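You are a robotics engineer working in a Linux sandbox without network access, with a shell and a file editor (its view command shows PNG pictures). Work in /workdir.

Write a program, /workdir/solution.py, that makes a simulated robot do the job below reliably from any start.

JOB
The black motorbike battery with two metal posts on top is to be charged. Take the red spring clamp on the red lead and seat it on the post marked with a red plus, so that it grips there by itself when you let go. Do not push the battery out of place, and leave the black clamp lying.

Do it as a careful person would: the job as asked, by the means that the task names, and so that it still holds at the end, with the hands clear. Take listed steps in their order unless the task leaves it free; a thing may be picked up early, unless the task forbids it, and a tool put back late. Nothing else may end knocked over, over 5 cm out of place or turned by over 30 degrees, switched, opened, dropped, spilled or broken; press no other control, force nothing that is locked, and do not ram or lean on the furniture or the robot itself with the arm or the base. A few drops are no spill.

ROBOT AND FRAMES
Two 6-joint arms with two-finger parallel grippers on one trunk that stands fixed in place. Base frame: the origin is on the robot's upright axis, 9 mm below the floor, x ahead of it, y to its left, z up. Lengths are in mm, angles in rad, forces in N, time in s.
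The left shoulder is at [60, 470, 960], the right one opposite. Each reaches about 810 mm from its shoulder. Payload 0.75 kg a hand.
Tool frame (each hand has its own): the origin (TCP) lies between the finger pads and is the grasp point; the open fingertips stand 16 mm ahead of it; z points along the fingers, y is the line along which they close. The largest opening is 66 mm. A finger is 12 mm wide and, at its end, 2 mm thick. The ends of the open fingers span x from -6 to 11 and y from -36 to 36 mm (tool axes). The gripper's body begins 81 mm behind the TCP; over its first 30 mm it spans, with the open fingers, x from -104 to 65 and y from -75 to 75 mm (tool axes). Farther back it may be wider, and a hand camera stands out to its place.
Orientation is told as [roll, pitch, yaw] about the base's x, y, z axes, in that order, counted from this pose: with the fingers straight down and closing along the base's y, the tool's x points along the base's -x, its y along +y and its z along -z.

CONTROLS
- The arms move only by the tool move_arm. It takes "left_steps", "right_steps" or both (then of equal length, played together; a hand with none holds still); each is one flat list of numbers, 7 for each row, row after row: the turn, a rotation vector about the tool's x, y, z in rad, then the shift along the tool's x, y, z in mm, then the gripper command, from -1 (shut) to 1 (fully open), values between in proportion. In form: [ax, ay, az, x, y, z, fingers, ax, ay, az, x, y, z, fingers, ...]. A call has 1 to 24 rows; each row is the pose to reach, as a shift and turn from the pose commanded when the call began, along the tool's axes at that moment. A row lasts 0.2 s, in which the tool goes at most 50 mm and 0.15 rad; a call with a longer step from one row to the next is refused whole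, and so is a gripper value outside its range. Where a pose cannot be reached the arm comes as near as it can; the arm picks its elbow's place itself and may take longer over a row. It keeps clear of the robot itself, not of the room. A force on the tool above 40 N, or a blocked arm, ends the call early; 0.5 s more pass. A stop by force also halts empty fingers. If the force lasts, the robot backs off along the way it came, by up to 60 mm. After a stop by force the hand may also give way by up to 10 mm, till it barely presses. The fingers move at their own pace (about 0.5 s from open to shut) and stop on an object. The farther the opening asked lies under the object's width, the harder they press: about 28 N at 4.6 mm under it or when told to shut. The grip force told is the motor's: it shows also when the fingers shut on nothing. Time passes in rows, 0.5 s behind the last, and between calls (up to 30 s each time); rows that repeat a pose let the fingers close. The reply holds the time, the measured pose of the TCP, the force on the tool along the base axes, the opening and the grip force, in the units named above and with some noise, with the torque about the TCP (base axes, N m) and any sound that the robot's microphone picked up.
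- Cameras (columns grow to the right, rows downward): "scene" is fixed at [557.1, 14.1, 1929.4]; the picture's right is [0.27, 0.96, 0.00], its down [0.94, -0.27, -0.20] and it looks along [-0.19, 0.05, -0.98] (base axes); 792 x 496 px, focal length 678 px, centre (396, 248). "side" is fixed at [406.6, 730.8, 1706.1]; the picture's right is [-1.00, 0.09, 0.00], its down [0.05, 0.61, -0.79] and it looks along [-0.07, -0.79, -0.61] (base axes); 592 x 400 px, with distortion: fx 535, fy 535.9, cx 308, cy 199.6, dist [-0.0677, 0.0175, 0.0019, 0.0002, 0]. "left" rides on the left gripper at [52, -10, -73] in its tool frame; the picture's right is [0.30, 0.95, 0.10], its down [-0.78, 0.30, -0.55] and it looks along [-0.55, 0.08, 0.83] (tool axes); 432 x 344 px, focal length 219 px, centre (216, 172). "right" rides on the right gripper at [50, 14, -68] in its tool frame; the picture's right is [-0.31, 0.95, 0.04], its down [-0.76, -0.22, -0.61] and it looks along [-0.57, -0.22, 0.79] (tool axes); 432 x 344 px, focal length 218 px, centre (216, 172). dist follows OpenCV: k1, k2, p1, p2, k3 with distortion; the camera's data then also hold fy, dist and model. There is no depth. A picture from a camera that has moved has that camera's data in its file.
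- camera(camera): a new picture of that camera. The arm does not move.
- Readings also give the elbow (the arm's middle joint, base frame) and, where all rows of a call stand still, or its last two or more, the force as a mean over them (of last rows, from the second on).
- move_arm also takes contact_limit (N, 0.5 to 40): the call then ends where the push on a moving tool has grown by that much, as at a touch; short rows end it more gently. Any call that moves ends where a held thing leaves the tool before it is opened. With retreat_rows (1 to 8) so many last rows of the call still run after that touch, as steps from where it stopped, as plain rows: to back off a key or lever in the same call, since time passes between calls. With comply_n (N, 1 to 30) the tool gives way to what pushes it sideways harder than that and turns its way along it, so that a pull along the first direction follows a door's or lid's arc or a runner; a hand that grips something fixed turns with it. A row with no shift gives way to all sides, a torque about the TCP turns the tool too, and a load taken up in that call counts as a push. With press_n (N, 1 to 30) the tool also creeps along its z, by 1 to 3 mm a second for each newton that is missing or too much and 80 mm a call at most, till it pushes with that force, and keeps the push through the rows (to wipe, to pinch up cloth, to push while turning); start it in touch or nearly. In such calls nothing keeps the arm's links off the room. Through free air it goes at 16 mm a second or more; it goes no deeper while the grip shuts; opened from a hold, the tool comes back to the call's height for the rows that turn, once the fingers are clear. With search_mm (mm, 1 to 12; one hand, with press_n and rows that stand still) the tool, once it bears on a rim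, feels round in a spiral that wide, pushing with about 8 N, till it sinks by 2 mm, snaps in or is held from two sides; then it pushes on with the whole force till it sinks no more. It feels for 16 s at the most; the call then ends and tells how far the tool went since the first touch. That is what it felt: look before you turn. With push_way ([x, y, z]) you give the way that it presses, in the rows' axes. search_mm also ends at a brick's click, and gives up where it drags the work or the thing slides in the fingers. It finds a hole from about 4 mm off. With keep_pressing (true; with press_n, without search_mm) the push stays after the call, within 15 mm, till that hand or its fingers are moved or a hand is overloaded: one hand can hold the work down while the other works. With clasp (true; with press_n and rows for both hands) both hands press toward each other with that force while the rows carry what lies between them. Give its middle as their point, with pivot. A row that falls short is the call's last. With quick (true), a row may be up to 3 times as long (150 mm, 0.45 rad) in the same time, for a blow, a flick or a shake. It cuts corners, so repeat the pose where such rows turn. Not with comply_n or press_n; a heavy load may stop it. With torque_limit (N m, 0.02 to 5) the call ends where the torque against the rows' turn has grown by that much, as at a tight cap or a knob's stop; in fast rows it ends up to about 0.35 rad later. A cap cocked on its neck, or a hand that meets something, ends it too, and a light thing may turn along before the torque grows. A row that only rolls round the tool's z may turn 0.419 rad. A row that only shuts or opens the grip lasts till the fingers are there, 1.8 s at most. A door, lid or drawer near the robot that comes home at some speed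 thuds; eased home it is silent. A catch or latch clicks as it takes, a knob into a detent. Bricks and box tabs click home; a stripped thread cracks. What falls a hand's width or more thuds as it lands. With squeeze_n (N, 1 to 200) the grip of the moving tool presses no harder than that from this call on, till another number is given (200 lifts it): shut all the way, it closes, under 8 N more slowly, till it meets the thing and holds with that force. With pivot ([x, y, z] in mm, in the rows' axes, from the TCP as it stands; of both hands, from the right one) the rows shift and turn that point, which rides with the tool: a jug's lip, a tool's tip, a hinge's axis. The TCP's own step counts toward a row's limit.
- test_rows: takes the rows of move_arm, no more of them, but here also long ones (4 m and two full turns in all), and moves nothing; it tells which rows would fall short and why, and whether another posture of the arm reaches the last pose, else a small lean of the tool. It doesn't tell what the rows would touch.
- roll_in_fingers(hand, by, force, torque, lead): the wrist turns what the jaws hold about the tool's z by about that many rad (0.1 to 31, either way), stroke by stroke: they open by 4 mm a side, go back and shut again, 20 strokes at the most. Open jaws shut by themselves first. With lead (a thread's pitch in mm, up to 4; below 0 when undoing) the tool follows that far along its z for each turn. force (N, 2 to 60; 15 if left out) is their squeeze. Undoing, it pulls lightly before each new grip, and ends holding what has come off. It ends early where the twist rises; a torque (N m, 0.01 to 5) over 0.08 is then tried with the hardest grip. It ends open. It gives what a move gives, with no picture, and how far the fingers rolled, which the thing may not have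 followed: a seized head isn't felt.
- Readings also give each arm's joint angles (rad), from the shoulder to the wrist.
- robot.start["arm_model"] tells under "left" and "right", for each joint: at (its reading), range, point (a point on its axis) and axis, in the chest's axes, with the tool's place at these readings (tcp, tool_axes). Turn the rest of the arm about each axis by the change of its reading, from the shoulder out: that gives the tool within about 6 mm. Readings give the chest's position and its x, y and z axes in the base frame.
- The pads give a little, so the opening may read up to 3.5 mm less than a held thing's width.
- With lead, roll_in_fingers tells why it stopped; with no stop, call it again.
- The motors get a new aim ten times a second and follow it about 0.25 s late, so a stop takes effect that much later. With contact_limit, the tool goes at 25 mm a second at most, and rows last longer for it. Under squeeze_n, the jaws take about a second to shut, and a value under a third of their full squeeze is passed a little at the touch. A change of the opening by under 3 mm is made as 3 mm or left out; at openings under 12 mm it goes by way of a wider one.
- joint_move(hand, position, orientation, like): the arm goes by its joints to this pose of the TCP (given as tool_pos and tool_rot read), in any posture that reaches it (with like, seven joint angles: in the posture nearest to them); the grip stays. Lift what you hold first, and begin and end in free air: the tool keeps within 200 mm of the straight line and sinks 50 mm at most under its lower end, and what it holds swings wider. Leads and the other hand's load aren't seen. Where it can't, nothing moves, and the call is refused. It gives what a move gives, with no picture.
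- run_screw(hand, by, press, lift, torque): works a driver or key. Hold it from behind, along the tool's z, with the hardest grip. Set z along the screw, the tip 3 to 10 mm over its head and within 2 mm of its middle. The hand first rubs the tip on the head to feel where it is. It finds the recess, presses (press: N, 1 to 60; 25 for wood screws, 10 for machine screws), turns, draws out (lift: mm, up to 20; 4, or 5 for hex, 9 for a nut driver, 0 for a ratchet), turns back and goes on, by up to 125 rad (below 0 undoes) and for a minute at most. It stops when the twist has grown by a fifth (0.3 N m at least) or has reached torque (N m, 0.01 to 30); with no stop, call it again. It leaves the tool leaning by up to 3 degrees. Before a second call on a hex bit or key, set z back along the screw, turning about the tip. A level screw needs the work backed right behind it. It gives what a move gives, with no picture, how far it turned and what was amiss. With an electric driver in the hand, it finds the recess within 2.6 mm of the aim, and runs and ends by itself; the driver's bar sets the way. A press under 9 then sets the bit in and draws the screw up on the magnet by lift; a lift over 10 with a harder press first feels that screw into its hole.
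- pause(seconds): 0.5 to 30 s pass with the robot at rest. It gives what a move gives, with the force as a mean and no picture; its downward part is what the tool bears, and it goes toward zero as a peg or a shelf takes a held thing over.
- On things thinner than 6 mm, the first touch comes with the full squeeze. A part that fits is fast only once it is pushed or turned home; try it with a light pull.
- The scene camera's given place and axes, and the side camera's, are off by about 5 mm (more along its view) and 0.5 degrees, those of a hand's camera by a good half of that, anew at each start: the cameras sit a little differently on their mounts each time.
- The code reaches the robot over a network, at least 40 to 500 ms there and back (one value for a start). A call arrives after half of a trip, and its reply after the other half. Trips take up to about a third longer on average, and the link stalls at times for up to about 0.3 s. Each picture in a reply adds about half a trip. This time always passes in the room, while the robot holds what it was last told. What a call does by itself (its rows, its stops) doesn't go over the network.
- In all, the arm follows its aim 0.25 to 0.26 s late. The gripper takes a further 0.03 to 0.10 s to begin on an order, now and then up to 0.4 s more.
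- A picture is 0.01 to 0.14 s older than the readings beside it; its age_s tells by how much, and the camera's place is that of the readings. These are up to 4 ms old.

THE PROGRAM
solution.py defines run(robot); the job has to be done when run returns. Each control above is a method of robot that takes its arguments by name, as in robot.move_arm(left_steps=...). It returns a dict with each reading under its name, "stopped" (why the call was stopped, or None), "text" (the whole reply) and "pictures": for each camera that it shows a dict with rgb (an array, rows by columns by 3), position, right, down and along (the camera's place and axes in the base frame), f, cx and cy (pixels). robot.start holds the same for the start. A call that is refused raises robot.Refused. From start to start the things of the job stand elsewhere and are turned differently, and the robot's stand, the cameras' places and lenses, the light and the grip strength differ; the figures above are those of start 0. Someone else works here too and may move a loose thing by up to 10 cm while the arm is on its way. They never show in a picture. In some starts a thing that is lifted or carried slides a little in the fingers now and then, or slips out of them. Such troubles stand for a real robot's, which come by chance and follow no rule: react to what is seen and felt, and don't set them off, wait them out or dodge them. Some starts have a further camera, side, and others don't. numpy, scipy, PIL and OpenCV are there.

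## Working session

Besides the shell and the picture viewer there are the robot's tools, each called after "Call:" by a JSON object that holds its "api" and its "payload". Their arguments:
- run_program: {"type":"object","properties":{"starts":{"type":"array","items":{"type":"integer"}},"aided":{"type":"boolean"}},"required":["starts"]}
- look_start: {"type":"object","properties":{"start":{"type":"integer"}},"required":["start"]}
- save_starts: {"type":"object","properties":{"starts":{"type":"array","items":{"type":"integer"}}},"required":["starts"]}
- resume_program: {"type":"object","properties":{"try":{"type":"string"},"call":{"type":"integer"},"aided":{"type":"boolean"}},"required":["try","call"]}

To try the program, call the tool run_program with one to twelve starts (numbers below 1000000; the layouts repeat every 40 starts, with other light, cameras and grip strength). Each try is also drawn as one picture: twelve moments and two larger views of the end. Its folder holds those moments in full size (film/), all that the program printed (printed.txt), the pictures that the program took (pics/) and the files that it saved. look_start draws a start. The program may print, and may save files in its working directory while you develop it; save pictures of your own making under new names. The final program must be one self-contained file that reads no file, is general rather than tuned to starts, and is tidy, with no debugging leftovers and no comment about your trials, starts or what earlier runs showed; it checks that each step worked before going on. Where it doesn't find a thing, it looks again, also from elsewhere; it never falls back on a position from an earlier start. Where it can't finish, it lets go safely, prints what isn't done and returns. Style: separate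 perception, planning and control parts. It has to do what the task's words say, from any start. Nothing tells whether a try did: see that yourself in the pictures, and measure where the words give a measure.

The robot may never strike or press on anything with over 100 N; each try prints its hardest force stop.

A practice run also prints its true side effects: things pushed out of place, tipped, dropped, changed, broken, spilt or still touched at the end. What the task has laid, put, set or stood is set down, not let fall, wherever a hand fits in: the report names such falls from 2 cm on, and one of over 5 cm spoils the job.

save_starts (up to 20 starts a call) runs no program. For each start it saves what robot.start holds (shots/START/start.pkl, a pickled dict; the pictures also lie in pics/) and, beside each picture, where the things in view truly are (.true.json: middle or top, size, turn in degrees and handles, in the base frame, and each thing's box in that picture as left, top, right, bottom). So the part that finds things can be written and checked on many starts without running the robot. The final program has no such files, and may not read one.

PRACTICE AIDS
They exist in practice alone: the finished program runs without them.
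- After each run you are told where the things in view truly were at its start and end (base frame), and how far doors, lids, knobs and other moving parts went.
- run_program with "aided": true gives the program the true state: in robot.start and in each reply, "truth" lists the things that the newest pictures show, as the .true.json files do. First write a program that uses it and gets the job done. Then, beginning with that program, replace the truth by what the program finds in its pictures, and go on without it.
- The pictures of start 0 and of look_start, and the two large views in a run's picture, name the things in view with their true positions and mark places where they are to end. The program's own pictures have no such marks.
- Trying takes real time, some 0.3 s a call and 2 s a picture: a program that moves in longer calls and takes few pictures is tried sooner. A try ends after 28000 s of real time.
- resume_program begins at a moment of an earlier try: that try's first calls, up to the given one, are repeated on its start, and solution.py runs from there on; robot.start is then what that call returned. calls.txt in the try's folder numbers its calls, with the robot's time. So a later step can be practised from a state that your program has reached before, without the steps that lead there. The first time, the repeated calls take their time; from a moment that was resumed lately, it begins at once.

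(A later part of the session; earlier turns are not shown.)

View /tmp/c.png

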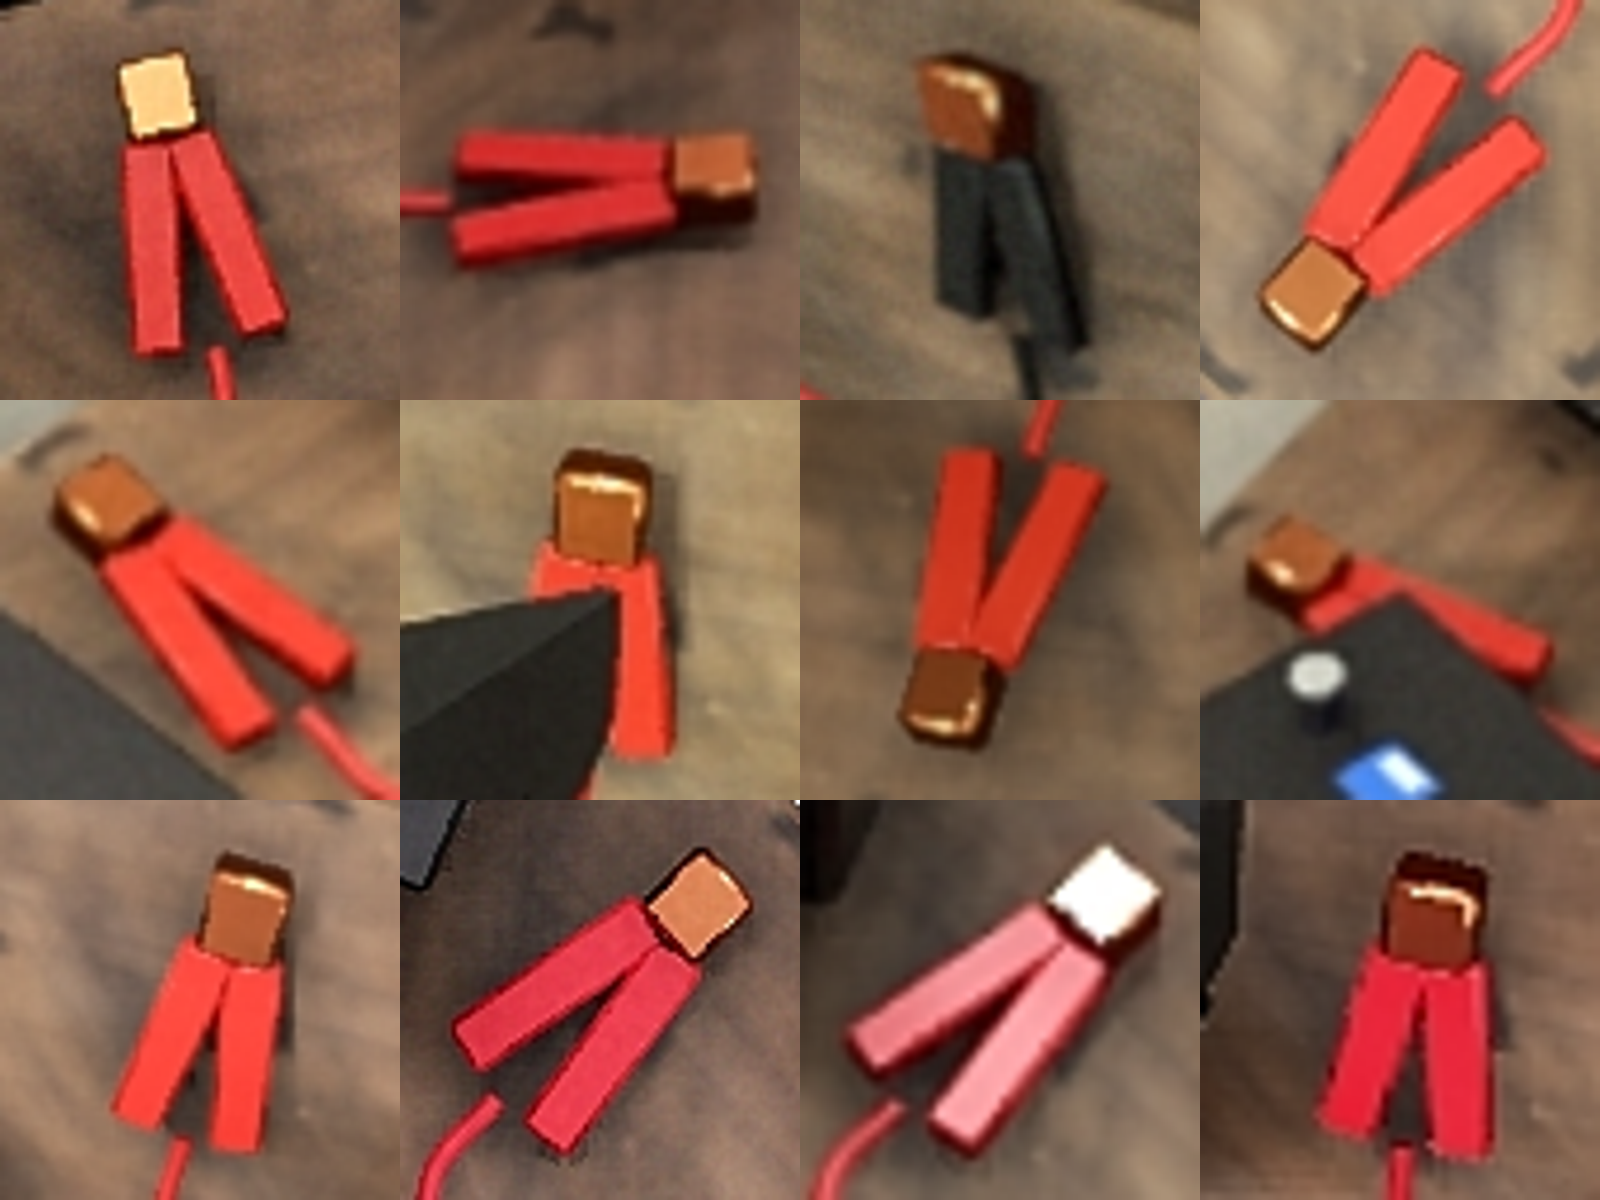

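```bash
mkdir -p /workdir/dev; cd /workdir/dev; cat > base.py <<'E'
import pickle
import numpy as np
import cv2
from scipy.spatial.transform import Rotation as Rot

DOWN = np.diag([-1.0, 1.0, -1.0])
def unit(v):
    v = np.asarray(v, float); return v / np.linalg.norm(v)
def rot(v): return Rot.from_rotvec(v).as_matrix()
def rotvec(R): return Rot.from_matrix(R).as_rotvec()
def pose(R, p):
    T = np.eye(4); T[:3, :3] = R; T[:3, 3] = p; return T
def tool_pose(r, hand):
    return pose(Rot.from_euler('xyz', r[hand + '_tool_rot']).as_matrix() @ DOWN, r[hand + '_tool_pos'])

class Dev:
    def __init__(s, robot):
        s.robot = robot; s.last = robot.start; s.log = [('start', robot.start)]
        s.grip = {h: (1.0 if robot.start[h + '_grip_force'] < 3 else -1.0) for h in ('left', 'right')}
    def note(s, tag, r, hand=None):
        s.last = {**s.last, **r}; s.log.append((tag, r))
        if hand:
            print(len(s.log) - 1, tag, r['clock'], r[hand + '_tool_pos'], r[hand + '_tool_rot'], 'F', r[hand + '_force'], 'gap', r[hand + '_finger_gap'], r[hand + '_grip_force'], r['stopped'], list(r.get('pictures', {})), r.get('sound'))
        return r
    def cam(s, c):
        r = s.note('cam ' + c, s.robot.camera(camera=c)); print(len(s.log) - 1, 'cam', c); return r
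    def T(s, hand): return tool_pose(s.last, hand)
    def move(s, hand, T, grip=None, step=30.0, turn=0.12, hold=0, **kw):
        if grip is not None: s.grip[hand] = grip
        while True:
            D = np.linalg.inv(s.T(hand)) @ T
            w, t = rotvec(D[:3, :3]), D[:3, 3]
            n = int(max(1, np.ceil(np.linalg.norm(t) / step), np.ceil(np.linalg.norm(w) / turn)))
            m = min(n, 24 - hold)
            rows = [[*(w * k / n), *(t * k / n), s.grip[hand]] for k in list(range(1, m + 1)) + [m] * hold]
            r = s.note('move', s.robot.move_arm(**{hand + '_steps': [float(x) for row in rows for x in row]}, **kw), hand)
            if m == n or r['stopped']: return r
    def shift(s, hand, d, **kw):
        T = s.T(hand); T[:3, 3] += d; return s.move(hand, T, **kw)
    def fingers(s, hand, g, n=4, **kw):
        s.grip[hand] = g
        return s.note('fingers', s.robot.move_arm(**{hand + '_steps': [0, 0, 0, 0, 0, 0, g] * n}, **kw), hand)
    def truth(s, r=None):
        for t in (r or s.last).get('truth', []):
            if t['name'] in ('charging clamp', 'motorbike battery'): print('     ', {k: v for k, v in t.items() if k not in ('box', 'size')})
    def save(s): pickle.dump(s.log, open('log.pkl', 'wb'))
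E
cat > e1.py <<'E'
def run(robot):
    d = Dev(robot)
    try:
        h = 'left'
        print(robot.start['truth'])
        cl = min([t for t in robot.start['truth'] if t['name'] == 'charging clamp'], key=lambda t: t['centre'][1])
        c = np.array(cl['centre']); a = np.radians(cl['yaw'] + 90)
        R = rot([0, 0, a]) @ DOWN
        r = d.move(h, pose(R, c + [0, 0, 120])); print(r['text']); print(list(r))
        r = d.cam(h); print(r['text']); print(list(r))
        d.move(h, pose(R, c + [0, 0, 50])); d.move(h, pose(R, c + [0, 0, 50])); d.cam(h); d.cam('side')
        d.move(h, pose(R, c + [0, 0, 12]), step=8); d.cam(h); d.cam('side')
        r = d.fingers(h, -1); print(r['text']); d.cam(h); d.truth()
        d.shift(h, [0, 0, 100]); d.cam(h); d.truth(); d.cam('side')
        R2 = rot([0, 0, -0.8]) @ rot([0, -np.pi / 2, 0]) @ DOWN
        d.move(h, pose(R2, [437, 30, 1150])); d.cam(h); d.truth(); d.cam('side'); d.cam('scene'); d.truth()
        print(d.last['text'])
        R3 = rot([0, 0, 1.0]) @ rot([0, -1.3, 0]) @ DOWN
        d.move('right', pose(R3, [380, -80, 1110])); d.cam('right'); d.cam('scene')
    finally:
        d.save()
E
cat base.py e1.py > ../solution.py
```

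```text
(no output)
```

Call:
{"api": "run_program", "payload": {"starts": [2], "aided": true}}

```text
start 2: the program ran to its end; ended at 18 s after 21 calls; force stops 0; side effects: none; picture: runs/002_start2/film.png
truly, at the start (base frame, mm): charging clamp middle [419.0, 142.0, 894.0], turned -90.0 degrees; motorbike battery middle [487.0, 5.0, 954.0], turned -174.0 degrees; charging clamp middle [420.0, 262.0, 894.0], turned -90.0 degrees; clean spark plug middle [466.0, -519.0, 895.0], turned 45.0 degrees; battery pack middle [442.0, -259.0, 912.0], turned -86.0 degrees; sooty spark plug middle [545.0, -560.0, 895.0], turned 20.0 degrees; black charging lead middle [577.0, 340.0, 890.0]; battery pack middle [571.0, -272.0, 912.0], turned -89.0 degrees; red charging lead middle [623.0, 91.0, 890.0]; spark plug tester switch middle [689.0, -545.0, 943.0], turned to 0.0 degrees (shut 0.0, open 90.0)
truly, at the end (base frame, mm): charging clamp middle [432.0, 15.0, 1177.0], turned -141.0 degrees; motorbike battery middle [487.0, 5.0, 954.0], turned -174.0 degrees; red charging lead middle [565.0, 39.0, 1015.0]; battery pack middle [442.0, -259.0, 912.0], turned -86.0 degrees; battery pack middle [571.0, -272.0, 912.0], turned -89.0 degrees; charger mode dial middle [694.0, 102.0, 971.0], turned to 0.0 degrees (shut 0.0, open 90.0); tool pack charger switch middle [692.0, -175.0, 943.0], turned to 0.0 degrees (shut 0.0, open 90.0); charging clamp middle [420.0, 262.0, 894.0], turned -90.0 degrees; battery charger switch middle [695.0, 175.0, 943.0], turned to 0.0 degrees (shut 0.0, open 90.0); electrics bench first drawer middle [587.0, 91.0, 767.0], slid to 0.0 (shut 0.0, open 440.0)
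truly, parts that move: spark plug tester switch turns from 0 (shut) to 90 (open) degrees: 0 at the start, 0 to 0 on the way, 0 at the end; charger mode dial turns from 0 (shut) to 90 (open) degrees: 0 at the start, 0 to 0 on the way, 0 at the end; battery charger switch turns from 0 (shut) to 90 (open) degrees: 0 at the start, 0 to 0 on the way, 0 at the end; electrics bench first drawer slides from 0 (shut) to 440 (open) mm: 0 at the start, 0 to 0 on the way, 0 at the end; electrics bench second drawer slides from 0 (shut) to 440 (open) mm: 0 at the start, 0 to 0 on the way, 0 at the end; tool pack charger switch turns from 0 (shut) to 90 (open) degrees: 0 at the start, 0 to 0 on the way, 0 at the end; electrics bench third drawer slides from 0 (shut) to 440 (open) mm: 0 at the start, 0 to 0 on the way, 0 at the end
ce: 26.2
left_joint angles: [0.738, 0.513, 0.0, 1.351, 0.0, 1.278, 0.742]
left_elbow: [207.0, 336.1, 1191.9]
right_tool_pos: [300.2, -470.0, 1156.8]
right_tool_rot: [0.002, 0.011, -0.004]
right_force: [-2.0, -0.7, -1.1]
right_mean force: [-1.61, -0.37, -0.92]
right_moment: [0.05, 0.08, 0.02]
right_finger_gap: 66.1
right_grip_force: 0.0
right_joint angles: [0.0, -0.335, 0.0, 1.588, 0.002, 1.899, 0.002]
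right_elbow: [16.9, -470.0, 1263.0]
left joints allow a turn about the tool's z of: [3.665, -2.269]
chest position: [0.1, 0.0, 960.1]
chest axes: [[1.0, 0.0, 0.0], [0.0, 1.0, 0.0], [0.0, 0.0, 1.0]]
11 cam left
      {'name': 'charging clamp', 'centre': [418.0, 146.0, 894.0], 'yaw': -89.0, 'tilt': 94, 'foot_top_z': [882.0, 906.0]}
      {'name': 'motorbike battery', 'centre': [487.0, 5.0, 954.0], 'yaw': -174.0, 'tilt': 0, 'foot_top_z': [886.0, 1022.0]}
      {'name': 'charging clamp', 'centre': [420.0, 262.0, 894.0], 'yaw': -90.0, 'tilt': 94, 'foot_top_z': [882.0, 906.0]}
12 move 9.4 [419.6, 142.9, 981.8] [0.033, 0.035, 0.005] F [-0.2, -0.1, -9.7] gap 36.2 26.4 None [] None
13 cam left
      {'name': 'charging clamp', 'centre': [418.0, 147.0, 970.0], 'yaw': -88.0, 'tilt': 96, 'foot_top_z': [956.0, 985.0]}
      {'name': 'motorbike battery', 'centre': [487.0, 5.0, 954.0], 'yaw': -174.0, 'tilt': 0, 'foot_top_z': [886.0, 1022.0]}
      {'name': 'charging clamp', 'centre': [420.0, 262.0, 894.0], 'yaw': -90.0, 'tilt': 94, 'foot_top_z': [882.0, 906.0]}
14 cam side
15 move 13.3 [429.9, 35.3, 1177.8] [-2.929, -1.529, 2.129] F [-0.8, 0.0, 5.6] gap 36.2 25.8 None [] None
16 cam left
      {'name': 'charging clamp', 'centre': [432.0, 15.0, 1177.0], 'yaw': -141.0, 'tilt': 2, 'foot_top_z': [1134.0, 1221.0]}
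      {'name': 'motorbike battery', 'centre': [487.0, 5.0, 954.0], 'yaw': -174.0, 'tilt': 0, 'foot_top_z': [886.0, 1022.0]}
      {'name': 'charging clamp', 'centre': [420.0, 262.0, 894.0], 'yaw': -90.0, 'tilt': 94, 'foot_top_z': [882.0, 906.0]}
17 cam side
18 cam scene
      {'name': 'charging clamp', 'centre': [432.0, 15.0, 1177.0], 'yaw': -141.0, 'tilt': 2, 'foot_top_z': [1134.0, 1221.0]}
      {'name': 'motorbike battery', 'centre': [487.0, 5.0, 954.0], 'yaw': -174.0, 'tilt': 0, 'foot_top_z': [886.0, 1022.0]}
      {'name': 'charging clamp', 'centre': [420.0, 262.0, 894.0], 'yaw': -90.0, 'tilt': 94, 'foot_top_z': [882.0, 906.0]}
taken
19 move 17.4 [379.1, -83.1, 1104.8] [-0.073, -1.283, 1.066] F [-8.8, -10.4, 0.2] gap 66.1 0.0 None [] None
20 cam right
21 cam scene
```

```bash
cd /workdir/runs/002_start2; ls . pics film; cut -c1-400 printed.txt | head -90; cat calls.txt | cut -c1-150
```

```text
.:
calls.txt
film
film.png
log.pkl
pics
printed.txt
solution.py

film:
00_0s.png
01_0s.png
02_6s.png
03_6s.png
04_13s.png
05_13s.png
06_14s.png
07_14s.png
08_18s.png
09_18s.png
10_18s.png
11_18s.png

pics:
000_left.json
000_left.png
000_right.json
000_right.png
000_scene.json
000_scene.png
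000_side.json
000_side.png
002_left.json
002_left.png
005_left.json
005_left.png
006_side.json
006_side.png
009_left.json
009_left.png
010_side.json
010_side.png
012_left.json
012_left.png
014_left.json
014_left.png
015_side.json
015_side.png
018_left.json
018_left.png
019_side.json
019_side.png
020_scene.json
020_scene.png
022_right.json
022_right.png
023_scene.json
023_scene.png
[{'name': 'charging clamp', 'centre': [419.0, 142.0, 894.0], 'size': [48.0, 18.0, 86.0], 'yaw': -90.0, 'tilt': 94, 'foot_top_z': [882.0, 906.0]}, {'name': 'motorbike battery', 'centre': [487.0, 5.0, 954.0], 'size': [150.0, 87.0, 136.0], 'yaw': -174.0, 'tilt': 0, 'foot_top_z': [886.0, 1022.0]}, {'name': 'charging clamp', 'centre': [420.0, 262.0, 894.0], 'size': [48.0, 18.0, 86.0], 'yaw': -90.0, 'ti
1 move 2.0 [413.9, 143.1, 1016.9] [0.006, 0.005, -0.002] F [-16.5, 14.1, -6.3] gap 66.1 0.0 None [] None
clock: 2.0
left_tool_pos: [413.9, 143.1, 1016.9]
left_tool_rot: [0.006, 0.005, -0.002]
left_force: [-16.5, 14.1, -6.3]
left_moment: [0.29, 0.24, 0.03]
left_finger_gap: 66.1
left_grip_force: 0.0
left_joint angles: [0.745, 0.449, 0.0, 1.082, 0.0, 1.62, 0.744]
left_elbow: [195.0, 344.9, 1204.9]
right_tool_pos: [300.2, -470.0, 1156.8]
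right_tool_rot: [0.002, 0.011, -0.004]
right_force: [-1.4, -0.9, -0.9]
right_moment: [0.06, 0.06, 0.0]
right_finger_gap: 66.1
right_grip_force: 0.0
right_joint angles: [0.0, -0.335, 0.0, 1.588, 0.002, 1.899, 0.002]
right_elbow: [16.9, -470.0, 1263.0]
left joints allow a turn about the tool's z of: [3.665, -2.269]
chest position: [0.1, 0.0, 960.1]
chest axes: [[1.0, 0.0, 0.0], [0.0, 1.0, 0.0], [0.0, 0.0, 1.0]]
['stopped', 'text', 'clock', 'left_tool_pos', 'left_tool_rot', 'left_force', 'left_moment', 'left_finger_gap', 'left_grip_force', 'left_joint angles', 'left_elbow', 'right_tool_pos', 'right_tool_rot', 'right_force', 'right_moment', 'right_finger_gap', 'right_grip_force', 'right_joint angles', 'right_elbow', "left joints allow a turn about the tool's z of", 'chest position', 'chest axes', 'truth', 
2 cam left
taken
['stopped', 'text', 'taken', 'truth', 'pictures']
3 move 3.3 [423.7, 138.7, 949.6] [-0.012, -0.012, -0.004] F [2.5, -2.9, 6.8] gap 66.1 0.0 None [] None
4 move 4.1 [419.4, 142.6, 940.1] [0.002, 0.003, 0.002] F [5.3, -4.8, 6.0] gap 66.1 0.0 None [] None
5 cam left
6 cam side
7 move 6.0 [420.1, 142.0, 907.7] [-0.002, -0.002, 0.004] F [2.6, -3.1, 6.7] gap 66.1 0.0 None [] None
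8 cam left
9 cam side
10 fingers 7.9 [419.9, 142.2, 905.9] [-0.002, -0.002, 0.004] F [-0.6, 1.0, 3.9] gap 36.2 26.2 None [] None
clock: 7.9
left_tool_pos: [419.9, 142.2, 905.9]
left_tool_rot: [-0.002, -0.002, 0.004]
left_force: [-0.6, 1.0, 3.9]
left_mean force: [0.03, -0.23, 3.78]
left_moment: [0.06, -0.03, -0.03]
left_finger_gap: 36.2
left_grip_force: 26.2
left_joint angles: [0.738, 0.513, 0.0, 1.351, 0.0, 1.278, 0.742]
left_elbow: [207.0, 336.1, 1191.9]
right_tool_pos: [300.2, -470.0, 1156.8]
right_tool_rot: [0.002, 0.011, -0.004]
right_force: [-2.0, -0.7, -1.1]
right_mean force: [-1.61, -0.37, -0.92]
right_moment: [0.05, 0.08, 0.02]
right_finger_gap: 66.1
right_grip_force: 0.0
right_joint angles: [0.0, -0.335, 0.0, 1.588, 0.002, 1.899, 0.002]
right_elbow: [16.9, -470.0, 1263.0]
left joints allow a turn about the tool's z of: [3.665, -2.269]
chest position: [0.1, 0.0, 960.1]
chest axes: [[1.0, 0.0, 0.0], [0.0, 1.0, 0.0], [0.0, 0.0, 1.0]]
11 cam left
      {'name': 'charging clamp', 'centre': [418.0, 146.0, 894.0], 'yaw': -89.0, 'tilt': 94, 'foot_top_z': [882.0, 906.0]}
      {'name': 'motorbike battery', 'centre': [487.0, 5.0, 954.0], 'yaw': -174.0, 'tilt': 0, 'foot_top_z': [886.0, 1022.0]}
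      {'name': 'charging clamp', 'centre': [420.0, 262.0, 894.0], 'yaw': -90.0, 'tilt': 94, 'foot_top_z': [882.0, 906.0]}
12 move 9.4 [419.6, 142.9, 981.8] [0.033, 0.035, 0.005] F [-0.2, -0.1, -9.7] gap 36.2 26.4 None [] None
13 cam left
      {'name': 'charging clamp', 'centre': [418.0, 147.0, 970.0], 'yaw': -88.0, 'tilt': 96, 'foot_top_z': [956.0, 985.0]}
      {'name': 'motorbike battery', 'centre': [487.0, 5.0, 954.0], 'yaw': -174.0, 'tilt': 0, 'foot_top_z': [886.0, 1022.0]}
      {'name': 'charging clamp', 'centre': [420.0, 262.0, 894.0], 'yaw': -90.0, 'tilt': 94, 'foot_top_z': [882.0, 906.0]}
14 cam side
15 move 13.3 [429.9, 35.3, 1177.8] [-2.929, -1.529, 2.129] F [-0.8, 0.0, 5.6] gap 36.2 25.8 None [] None
16 cam left
      {'name': 'charging clamp', 'centre': [432.0, 15.0, 1177.0], 'yaw': -141.0, 'tilt': 2, 'foot_top_z': [1134.0, 1221.0]}
      {'name': 'motorbike battery', 'centre': [487.0, 5.0, 954.0], 'yaw': -174.0, 'tilt': 0, 'foot_top_z': [886.0, 1022.0]}
      {'name': 'charging clamp', 'centre': [420.0, 262.0, 894.0], 'yaw': -90.0, 'tilt': 94, 'foot_top_z': [882.0, 906.0]}
17 cam side
18 cam scene
      {'name': 'charging clamp', 'centre': [432.0, 15.0, 1177.0], 'yaw': -141.0, 'tilt': 2, 'foot_top_z': [1134.0, 1221.0]}
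      {'name': 'motorbike battery', 'centre': [487.0, 5.0, 954.0], 'yaw': -174.0, 'tilt': 0, 'foot_top_z': [886.0, 1022.0]}
      {'name': 'charging clamp', 'centre': [420.0, 262.0, 894.0], 'yaw': -90.0, 'tilt': 94, 'foot_top_z': [882.0, 906.0]}
taken
19 move 17.4 [379.1, -83.1, 1104.8] [-0.073, -1.283, 1.066] F [-8.8, -10.4, 0.2] gap 66.1 0.0 None [] None
20 cam right
21 cam scene
1 2.0 s move_arm
2 2.0 s camera
3 3.3 s move_arm
4 4.1 s move_arm
5 4.2 s camera
6 4.3 s camera
7 6.0 s move_arm
8 6.1 s camera
9 6.2 s camera
10 7.9 s move_arm
11 8.0 s camera
12 9.4 s move_arm
13 9.5 s camera
14 9.6 s camera
15 13.3 s move_arm
16 13.4 s camera
17 13.5 s camera
18 13.7 s camera
19 17.4 s move_arm
20 17.5 s camera
21 17.6 s camera
```

View /workdir/runs/002_start2/film.png

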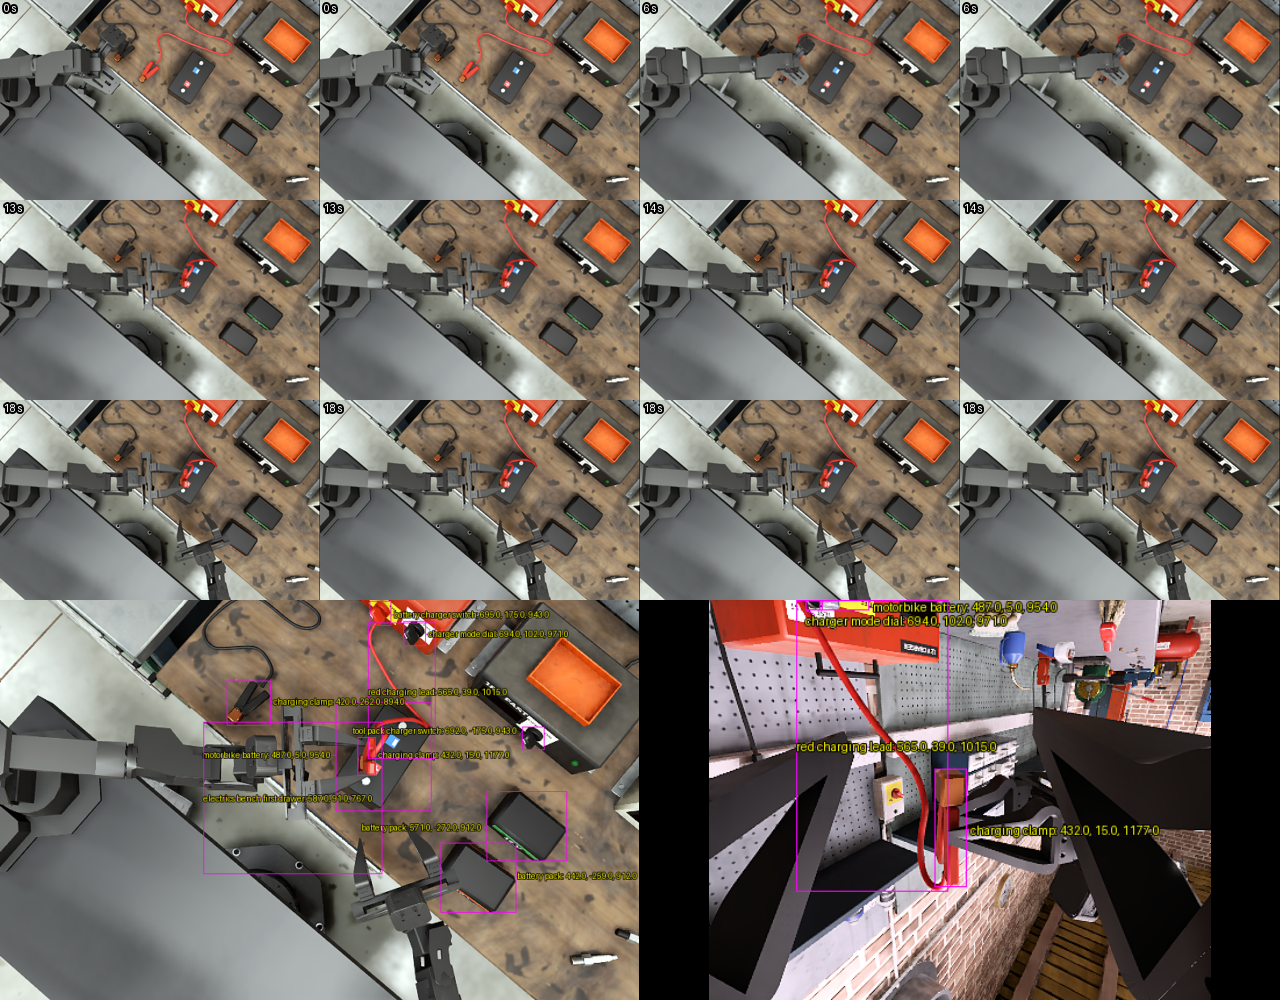

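```bash
cd /workdir; cat > dev/mont.py <<'E'
import sys,glob
from PIL import Image,ImageDraw
# usage: mont.py out cols scale files...
out,cols,sc=sys.argv[1],int(sys.argv[2]),float(sys.argv[3]);fs=sys.argv[4:]
ims=[]
for f in fs:
    box=None
    if ':' in f: f,b=f.split(':');box=tuple(map(int,b.split(',')))
    im=Image.open(f).convert('RGB')
    if box: im=im.crop(box)
    ims.append((f,im))
w=int(ims[0][1].width*sc);h=int(ims[0][1].height*sc)
M=Image.new('RGB',(w*cols,h*((len(ims)+cols-1)//cols)))
for i,(f,im) in enumerate(ims):
    s=min(w/im.width,h/im.height)
    im=im.resize((int(im.width*s),int(im.height*s)),Image.BICUBIC)
    ImageDraw.Draw(im).text((2,h-12 if im.height>=h else 2),f.replace('runs/','').replace('/pics','')[-34:],fill=(255,255,0))
    M.paste(im,((i%cols)*w,(i//cols)*h))
M.save(out)
E
p=runs/002_start2/pics; python3 dev/mont.py /tmp/a.png 3 1.25 $p/002_left.png $p/005_left.png $p/009_left.png $p/012_left.png $p/018_left.png $p/022_right.png $p/010_side.png $p/019_side.png $p/023_scene.png:250,50,650,370
```

```text
(no output)
```

View /tmp/a.png

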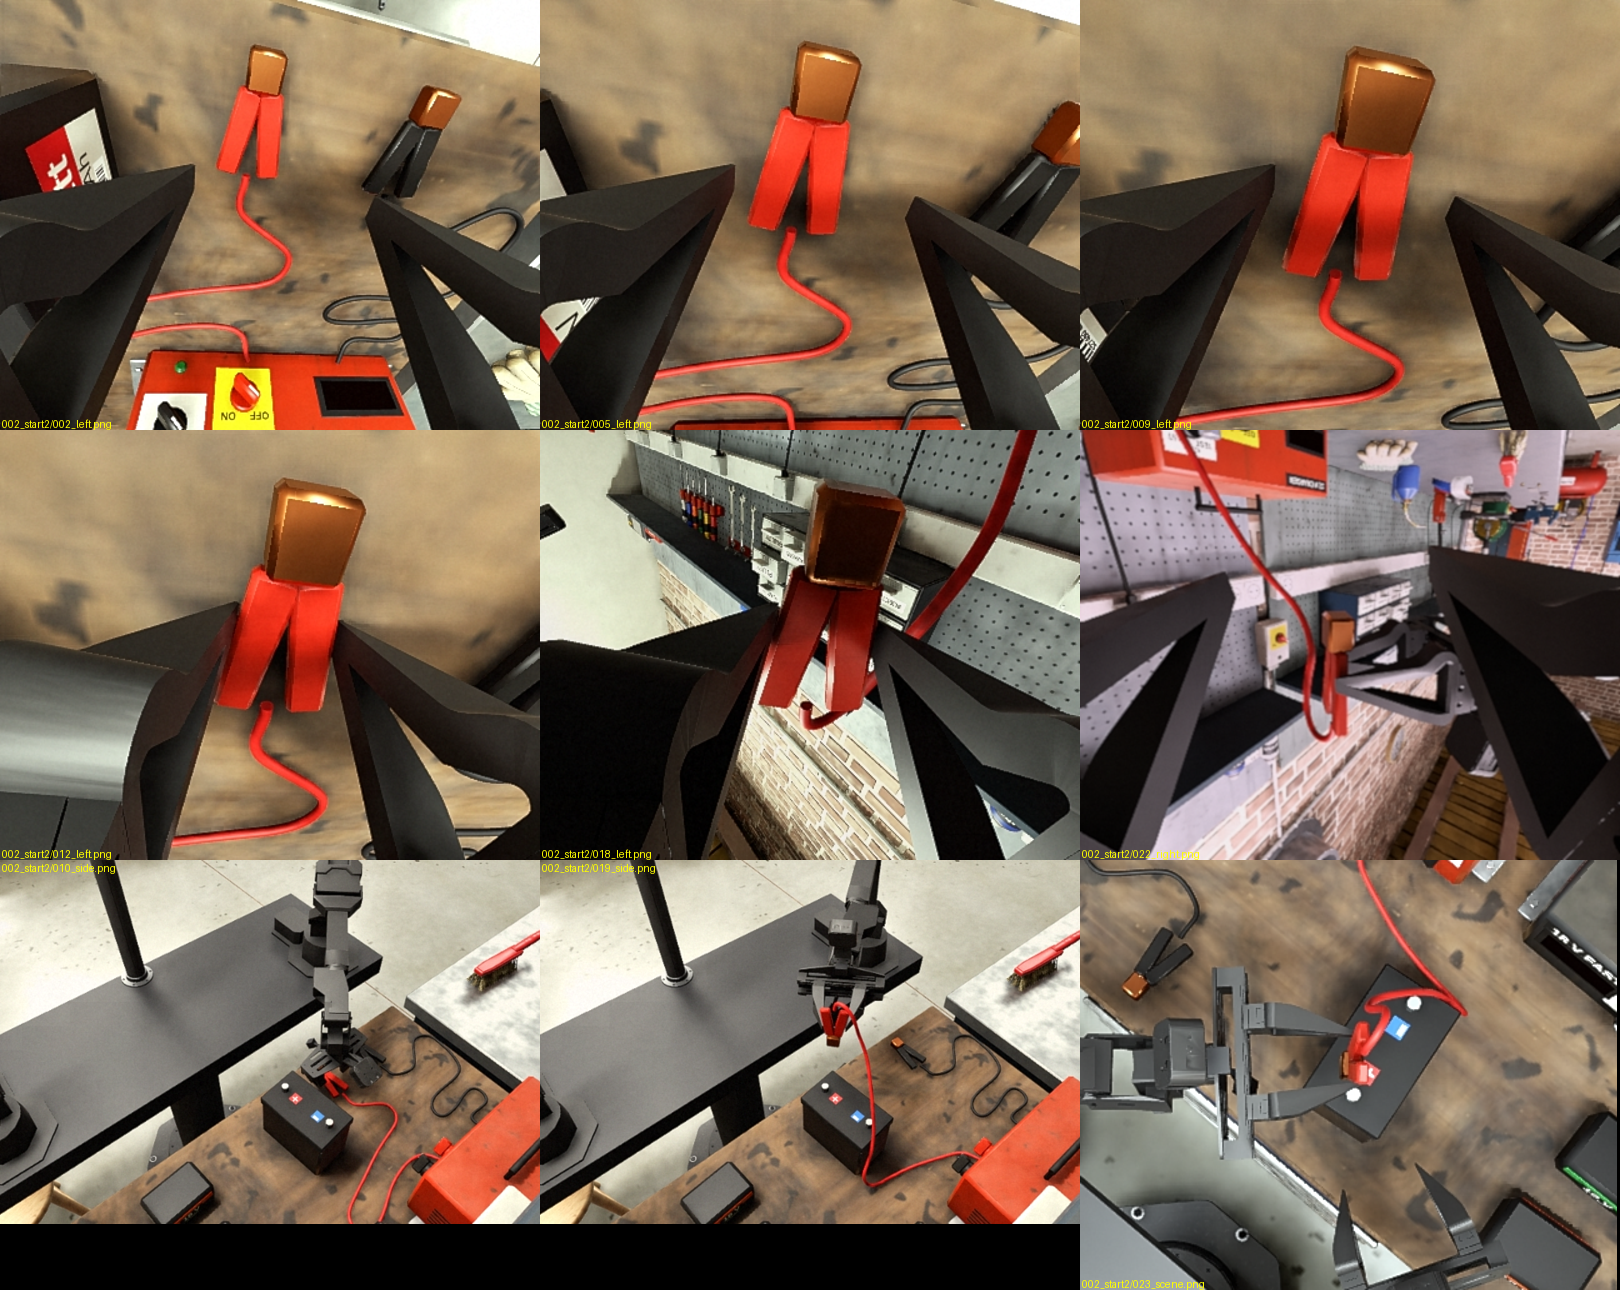

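```bash
cd /workdir/dev; cat > e2.py <<'E'
def run(robot):
    d = Dev(robot)
    try:
        h = 'left'
        R2 = rot([0, 0, -0.8]) @ rot([0, -np.pi / 2, 0]) @ DOWN
        d.move(h, pose(R2 @ rot([0, 0, -1.1]), [437, 30, 1170])); d.cam('right')
        d.move(h, pose(R2, [430, 20, 1120])); d.cam(h); d.truth()
        R3 = rot([0, 0, 1.0]) @ rot([0, -0.5, 0]) @ DOWN
        d.move('right', pose(R3, [400, -60, 1060])); d.cam('right'); d.cam('scene')
    finally:
        d.save()
E
cat base.py e2.py > ../solution.py
```

```text
(no output)
```

Call:
{"api": "resume_program", "payload": {"try": "002_start2", "call": 19, "aided": true}}

```text
start 2: the program ran to its end; ended at 23 s after 7 calls; force stops 0; side effects: none; picture: runs/003_start2/film.png
truly, at the start (base frame, mm): charging clamp middle [419.0, 142.0, 894.0], turned -90.0 degrees; motorbike battery middle [487.0, 5.0, 954.0], turned -174.0 degrees; charging clamp middle [420.0, 262.0, 894.0], turned -90.0 degrees; clean spark plug middle [466.0, -519.0, 895.0], turned 45.0 degrees; battery pack middle [442.0, -259.0, 912.0], turned -86.0 degrees; sooty spark plug middle [545.0, -560.0, 895.0], turned 20.0 degrees; black charging lead middle [577.0, 340.0, 890.0]; battery pack middle [571.0, -272.0, 912.0], turned -89.0 degrees; red charging lead middle [623.0, 91.0, 890.0]; spark plug tester switch middle [689.0, -545.0, 943.0], turned to 0.0 degrees (shut 0.0, open 90.0)
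truly, at the end (base frame, mm): charging clamp middle [433.0, -2.0, 1126.0], turned -141.0 degrees; motorbike battery middle [487.0, 5.0, 954.0], turned -174.0 degrees; red charging lead middle [567.0, 39.0, 997.0]; battery pack middle [442.0, -259.0, 912.0], turned -86.0 degrees; battery pack middle [571.0, -272.0, 912.0], turned -89.0 degrees; charger mode dial middle [694.0, 102.0, 971.0], turned to 0.0 degrees (shut 0.0, open 90.0); tool pack charger switch middle [692.0, -175.0, 943.0], turned to 0.0 degrees (shut 0.0, open 90.0); charging clamp middle [420.0, 262.0, 894.0], turned -90.0 degrees; battery charger switch middle [695.0, 175.0, 943.0], turned to 0.0 degrees (shut 0.0, open 90.0); electrics bench first drawer middle [587.0, 91.0, 767.0], slid to 0.0 (shut 0.0, open 440.0); black charging lead middle [577.0, 340.0, 890.0]
truly, parts that move: spark plug tester switch turns from 0 (shut) to 90 (open) degrees: 0 at the start, 0 to 0 on the way, 0 at the end; charger mode dial turns from 0 (shut) to 90 (open) degrees: 0 at the start, 0 to 0 on the way, 0 at the end; battery charger switch turns from 0 (shut) to 90 (open) degrees: 0 at the start, 0 to 0 on the way, 0 at the end; electrics bench first drawer slides from 0 (shut) to 440 (open) mm: 0 at the start, 0 to 0 on the way, 0 at the end; electrics bench second drawer slides from 0 (shut) to 440 (open) mm: 0 at the start, 0 to 0 on the way, 0 at the end; tool pack charger switch turns from 0 (shut) to 90 (open) degrees: 0 at the start, 0 to 0 on the way, 0 at the end; electrics bench third drawer slides from 0 (shut) to 440 (open) mm: 0 at the start, 0 to 0 on the way, 0 at the end
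1 move 18.6 [432.8, 35.8, 1171.6] [-1.672, -1.309, 0.889] F [-8.8, 12.3, -4.8] gap 36.2 25.7 None [] None
2 cam right
3 move 19.9 [431.5, 18.1, 1127.5] [-1.927, -1.55, 1.124] F [3.2, -1.6, 6.8] gap 36.2 25.6 None [] None
4 cam left
      {'name': 'charging clamp', 'centre': [433.0, -3.0, 1126.0], 'yaw': -141.0, 'tilt': 4, 'foot_top_z': [1082.0, 1170.0]}
      {'name': 'motorbike battery', 'centre': [487.0, 5.0, 954.0], 'yaw': -174.0, 'tilt': 0, 'foot_top_z': [886.0, 1022.0]}
      {'name': 'charging clamp', 'centre': [420.0, 262.0, 894.0], 'yaw': -90.0, 'tilt': 94, 'foot_top_z': [882.0, 906.0]}
5 move 22.2 [399.5, -59.1, 1061.7] [0.004, -0.508, 1.007] F [-12.1, -14.6, -8.9] gap 66.1 0.0 None [] None
6 cam right
7 cam scene
```

```bash
cd /workdir; p=runs/003_start2/pics; ls $p; python3 dev/mont.py /tmp/a.png 2 1.6 $(ls $p/*.png | tail -4)
```

```text
025_right.json
025_right.png
027_left.json
027_left.png
029_right.json
029_right.png
030_scene.json
030_scene.png
```

View /tmp/a.png

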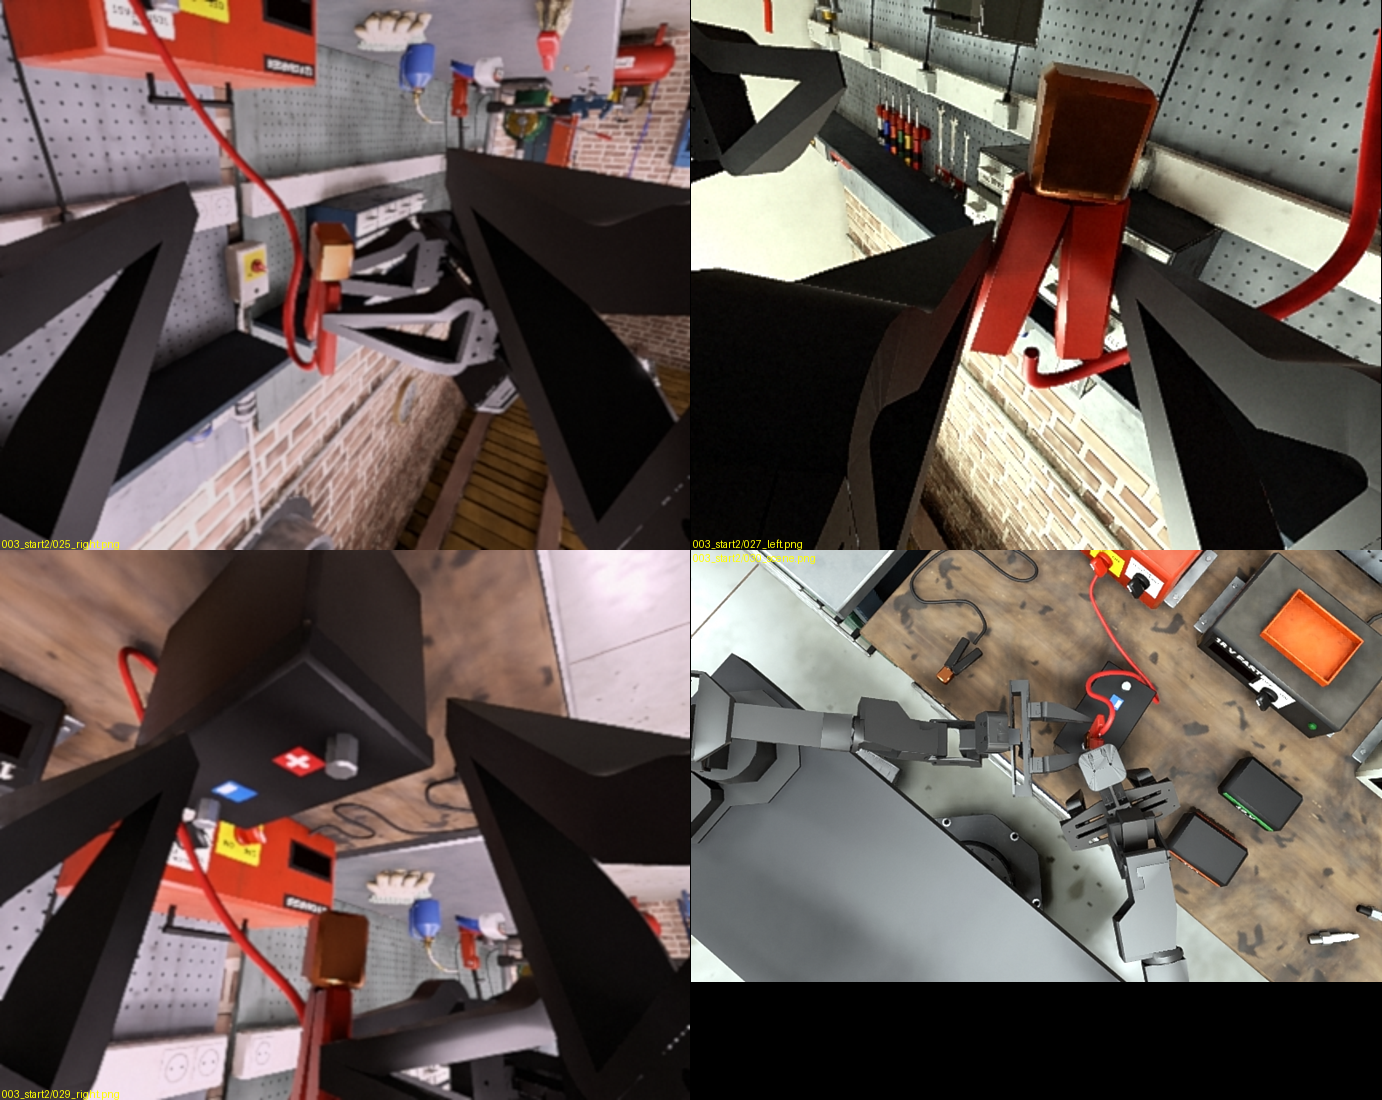

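```bash
cd /workdir; cat > /tmp/rect.py <<'E'
import pickle,json,numpy as np,cv2
from PIL import Image
def proj(p,X):
    d=X-p['position'];z=d@p['along']
    return p['cx']+p['f']*(d@p['right'])/z,p['cy']+p['f']*(d@p['down'])/z
out=[]
for s in [2,3,4,6,7,8,10,12,16]:
    d=pickle.load(open(f'shots/{s}/start.pkl','rb'));p=d['pictures']['scene']
    t=[t for t in json.load(open(f'shots/{s}/pics/000_scene.true.json'))['things'] if t['name']=='motorbike battery'][0]
    a=np.radians(t['yaw']);c=np.array(t['centre']);
    u,v=np.meshgrid(np.arange(-100,100,.4),np.arange(60,-60,-.4))
    X=np.stack([c[0]+u*np.cos(a)-v*np.sin(a),c[1]+u*np.sin(a)+v*np.cos(a),u*0+t['foot_top_z'][0]+120],-1)
    x,y=proj(p,X)
    im=cv2.remap(p['rgb'],(x-.5).astype('f4'),(y-.5).astype('f4'),cv2.INTER_CUBIC)
    cv2.rectangle(im,(int(25/.4),int(16.5/.4)),(int(175/.4),int(103.5/.4)),(0,255,0),1)
    out.append(im)
Image.fromarray(np.vstack([np.hstack(out[i:i+3]) for i in (0,3,6)])).save('/tmp/a.png')
E
python3 /tmp/rect.py
```

```text
(no output)
```

View /tmp/a.png

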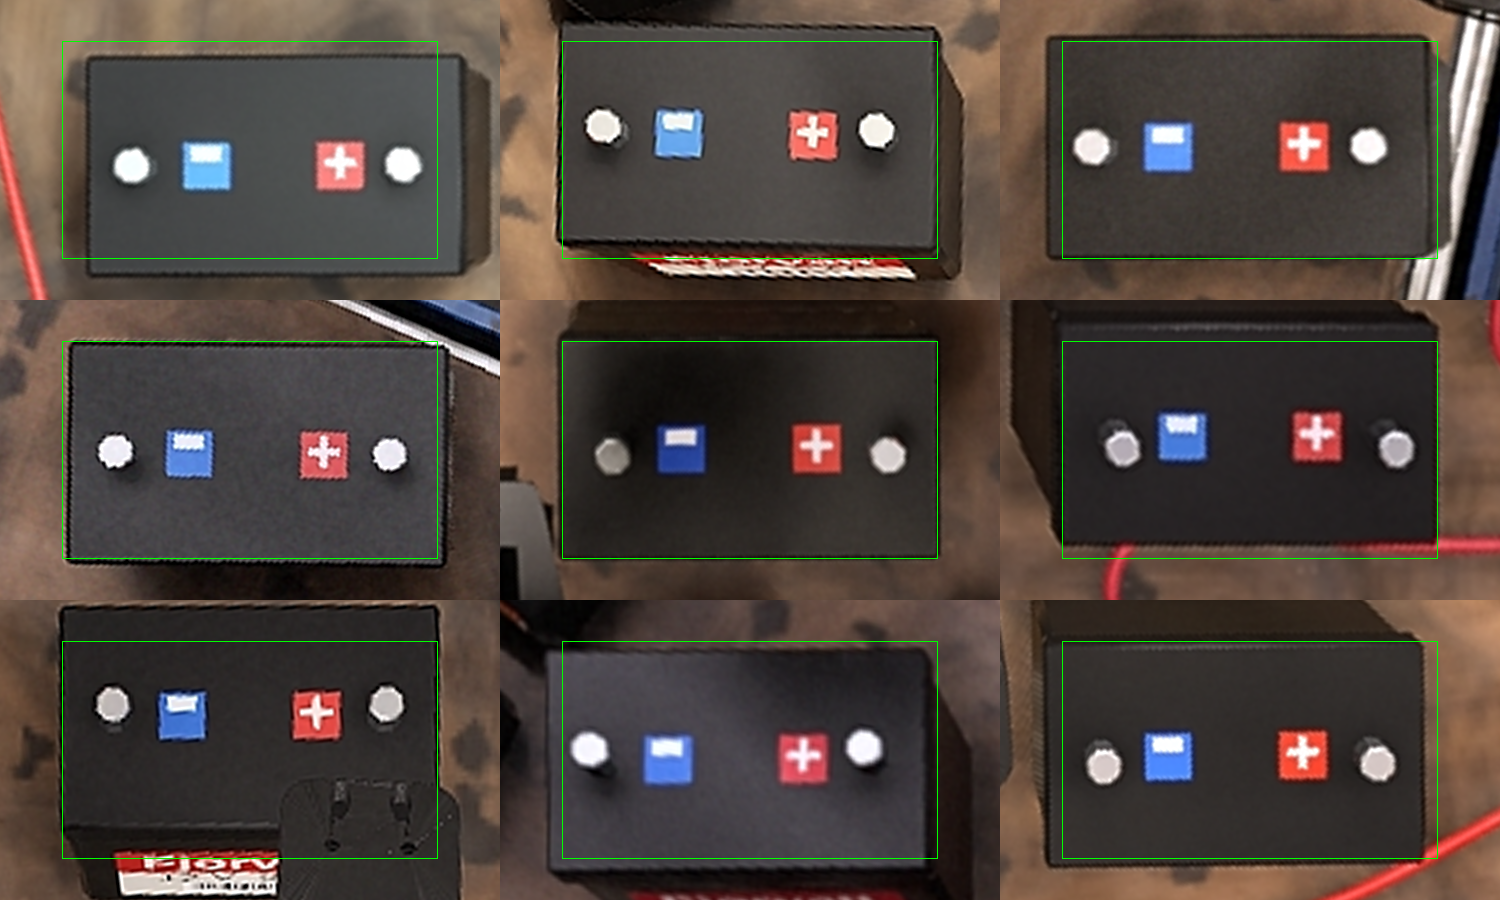

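```bash
cd /workdir/dev; cat >> base.py <<'E'
    def rel(s, hand, dp, dw=(0, 0, 0), n=None, hold=0, **kw):
        R = s.T(hand)[:3, :3]; t = R.T @ np.array(dp, float); w = R.T @ np.array(dw, float)
        n = n or int(max(1, np.ceil(np.linalg.norm(t) / 10), np.ceil(np.linalg.norm(w) / .1)))
        rows = [[*(w * k / n), *(t * k / n), s.grip[hand]] for k in list(range(1, n + 1)) + [n] * hold]
        r = s.note('rel', s.robot.move_arm(**{hand + '_steps': [float(x) for row in rows for x in row]}, **kw), hand)
        ex = {k: v for k, v in r.items() if not any(w in k for w in ('tool_', 'joint', 'chest', 'text', 'clock', 'stopped', 'truth', 'pictures', 'elbow', 'moment', '_force', 'gap'))}
        if ex: print('      ', ex)
        return r
    def clamp(s, cam='scene'):
        r = s.cam(cam); cl = [t for t in r['truth'] if t['name'] == 'charging clamp']
        t = max(cl, key=lambda t: t['centre'][2]) if cl else {}
        print('      ', {k: v for k, v in t.items() if k not in ('box', 'size', 'name')}, [(t['centre'], t['yaw'], t['tilt']) for t in r['truth'] if t['name'] == 'motorbike battery'])
        return t
E
cat > e3.py <<'E'
def run(robot):
    d = Dev(robot)
    try:
        h = 'left'
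        d.rel(h, [0, 0, -45]); d.clamp('right')
        for i in range(9):
            d.rel(h, [0, 0, -6], n=3, hold=2); d.clamp('right')
        d.cam('left')
    finally:
        d.save()
E
cat base.py e3.py > ../solution.py; cat ../runs/003_start2/calls.txt | tail -8
```

```text
19 17.4 s move_arm
20 18.6 s move_arm
21 18.7 s camera
22 19.9 s move_arm
23 20.0 s camera
24 22.2 s move_arm
25 22.3 s camera
26 22.4 s camera
```

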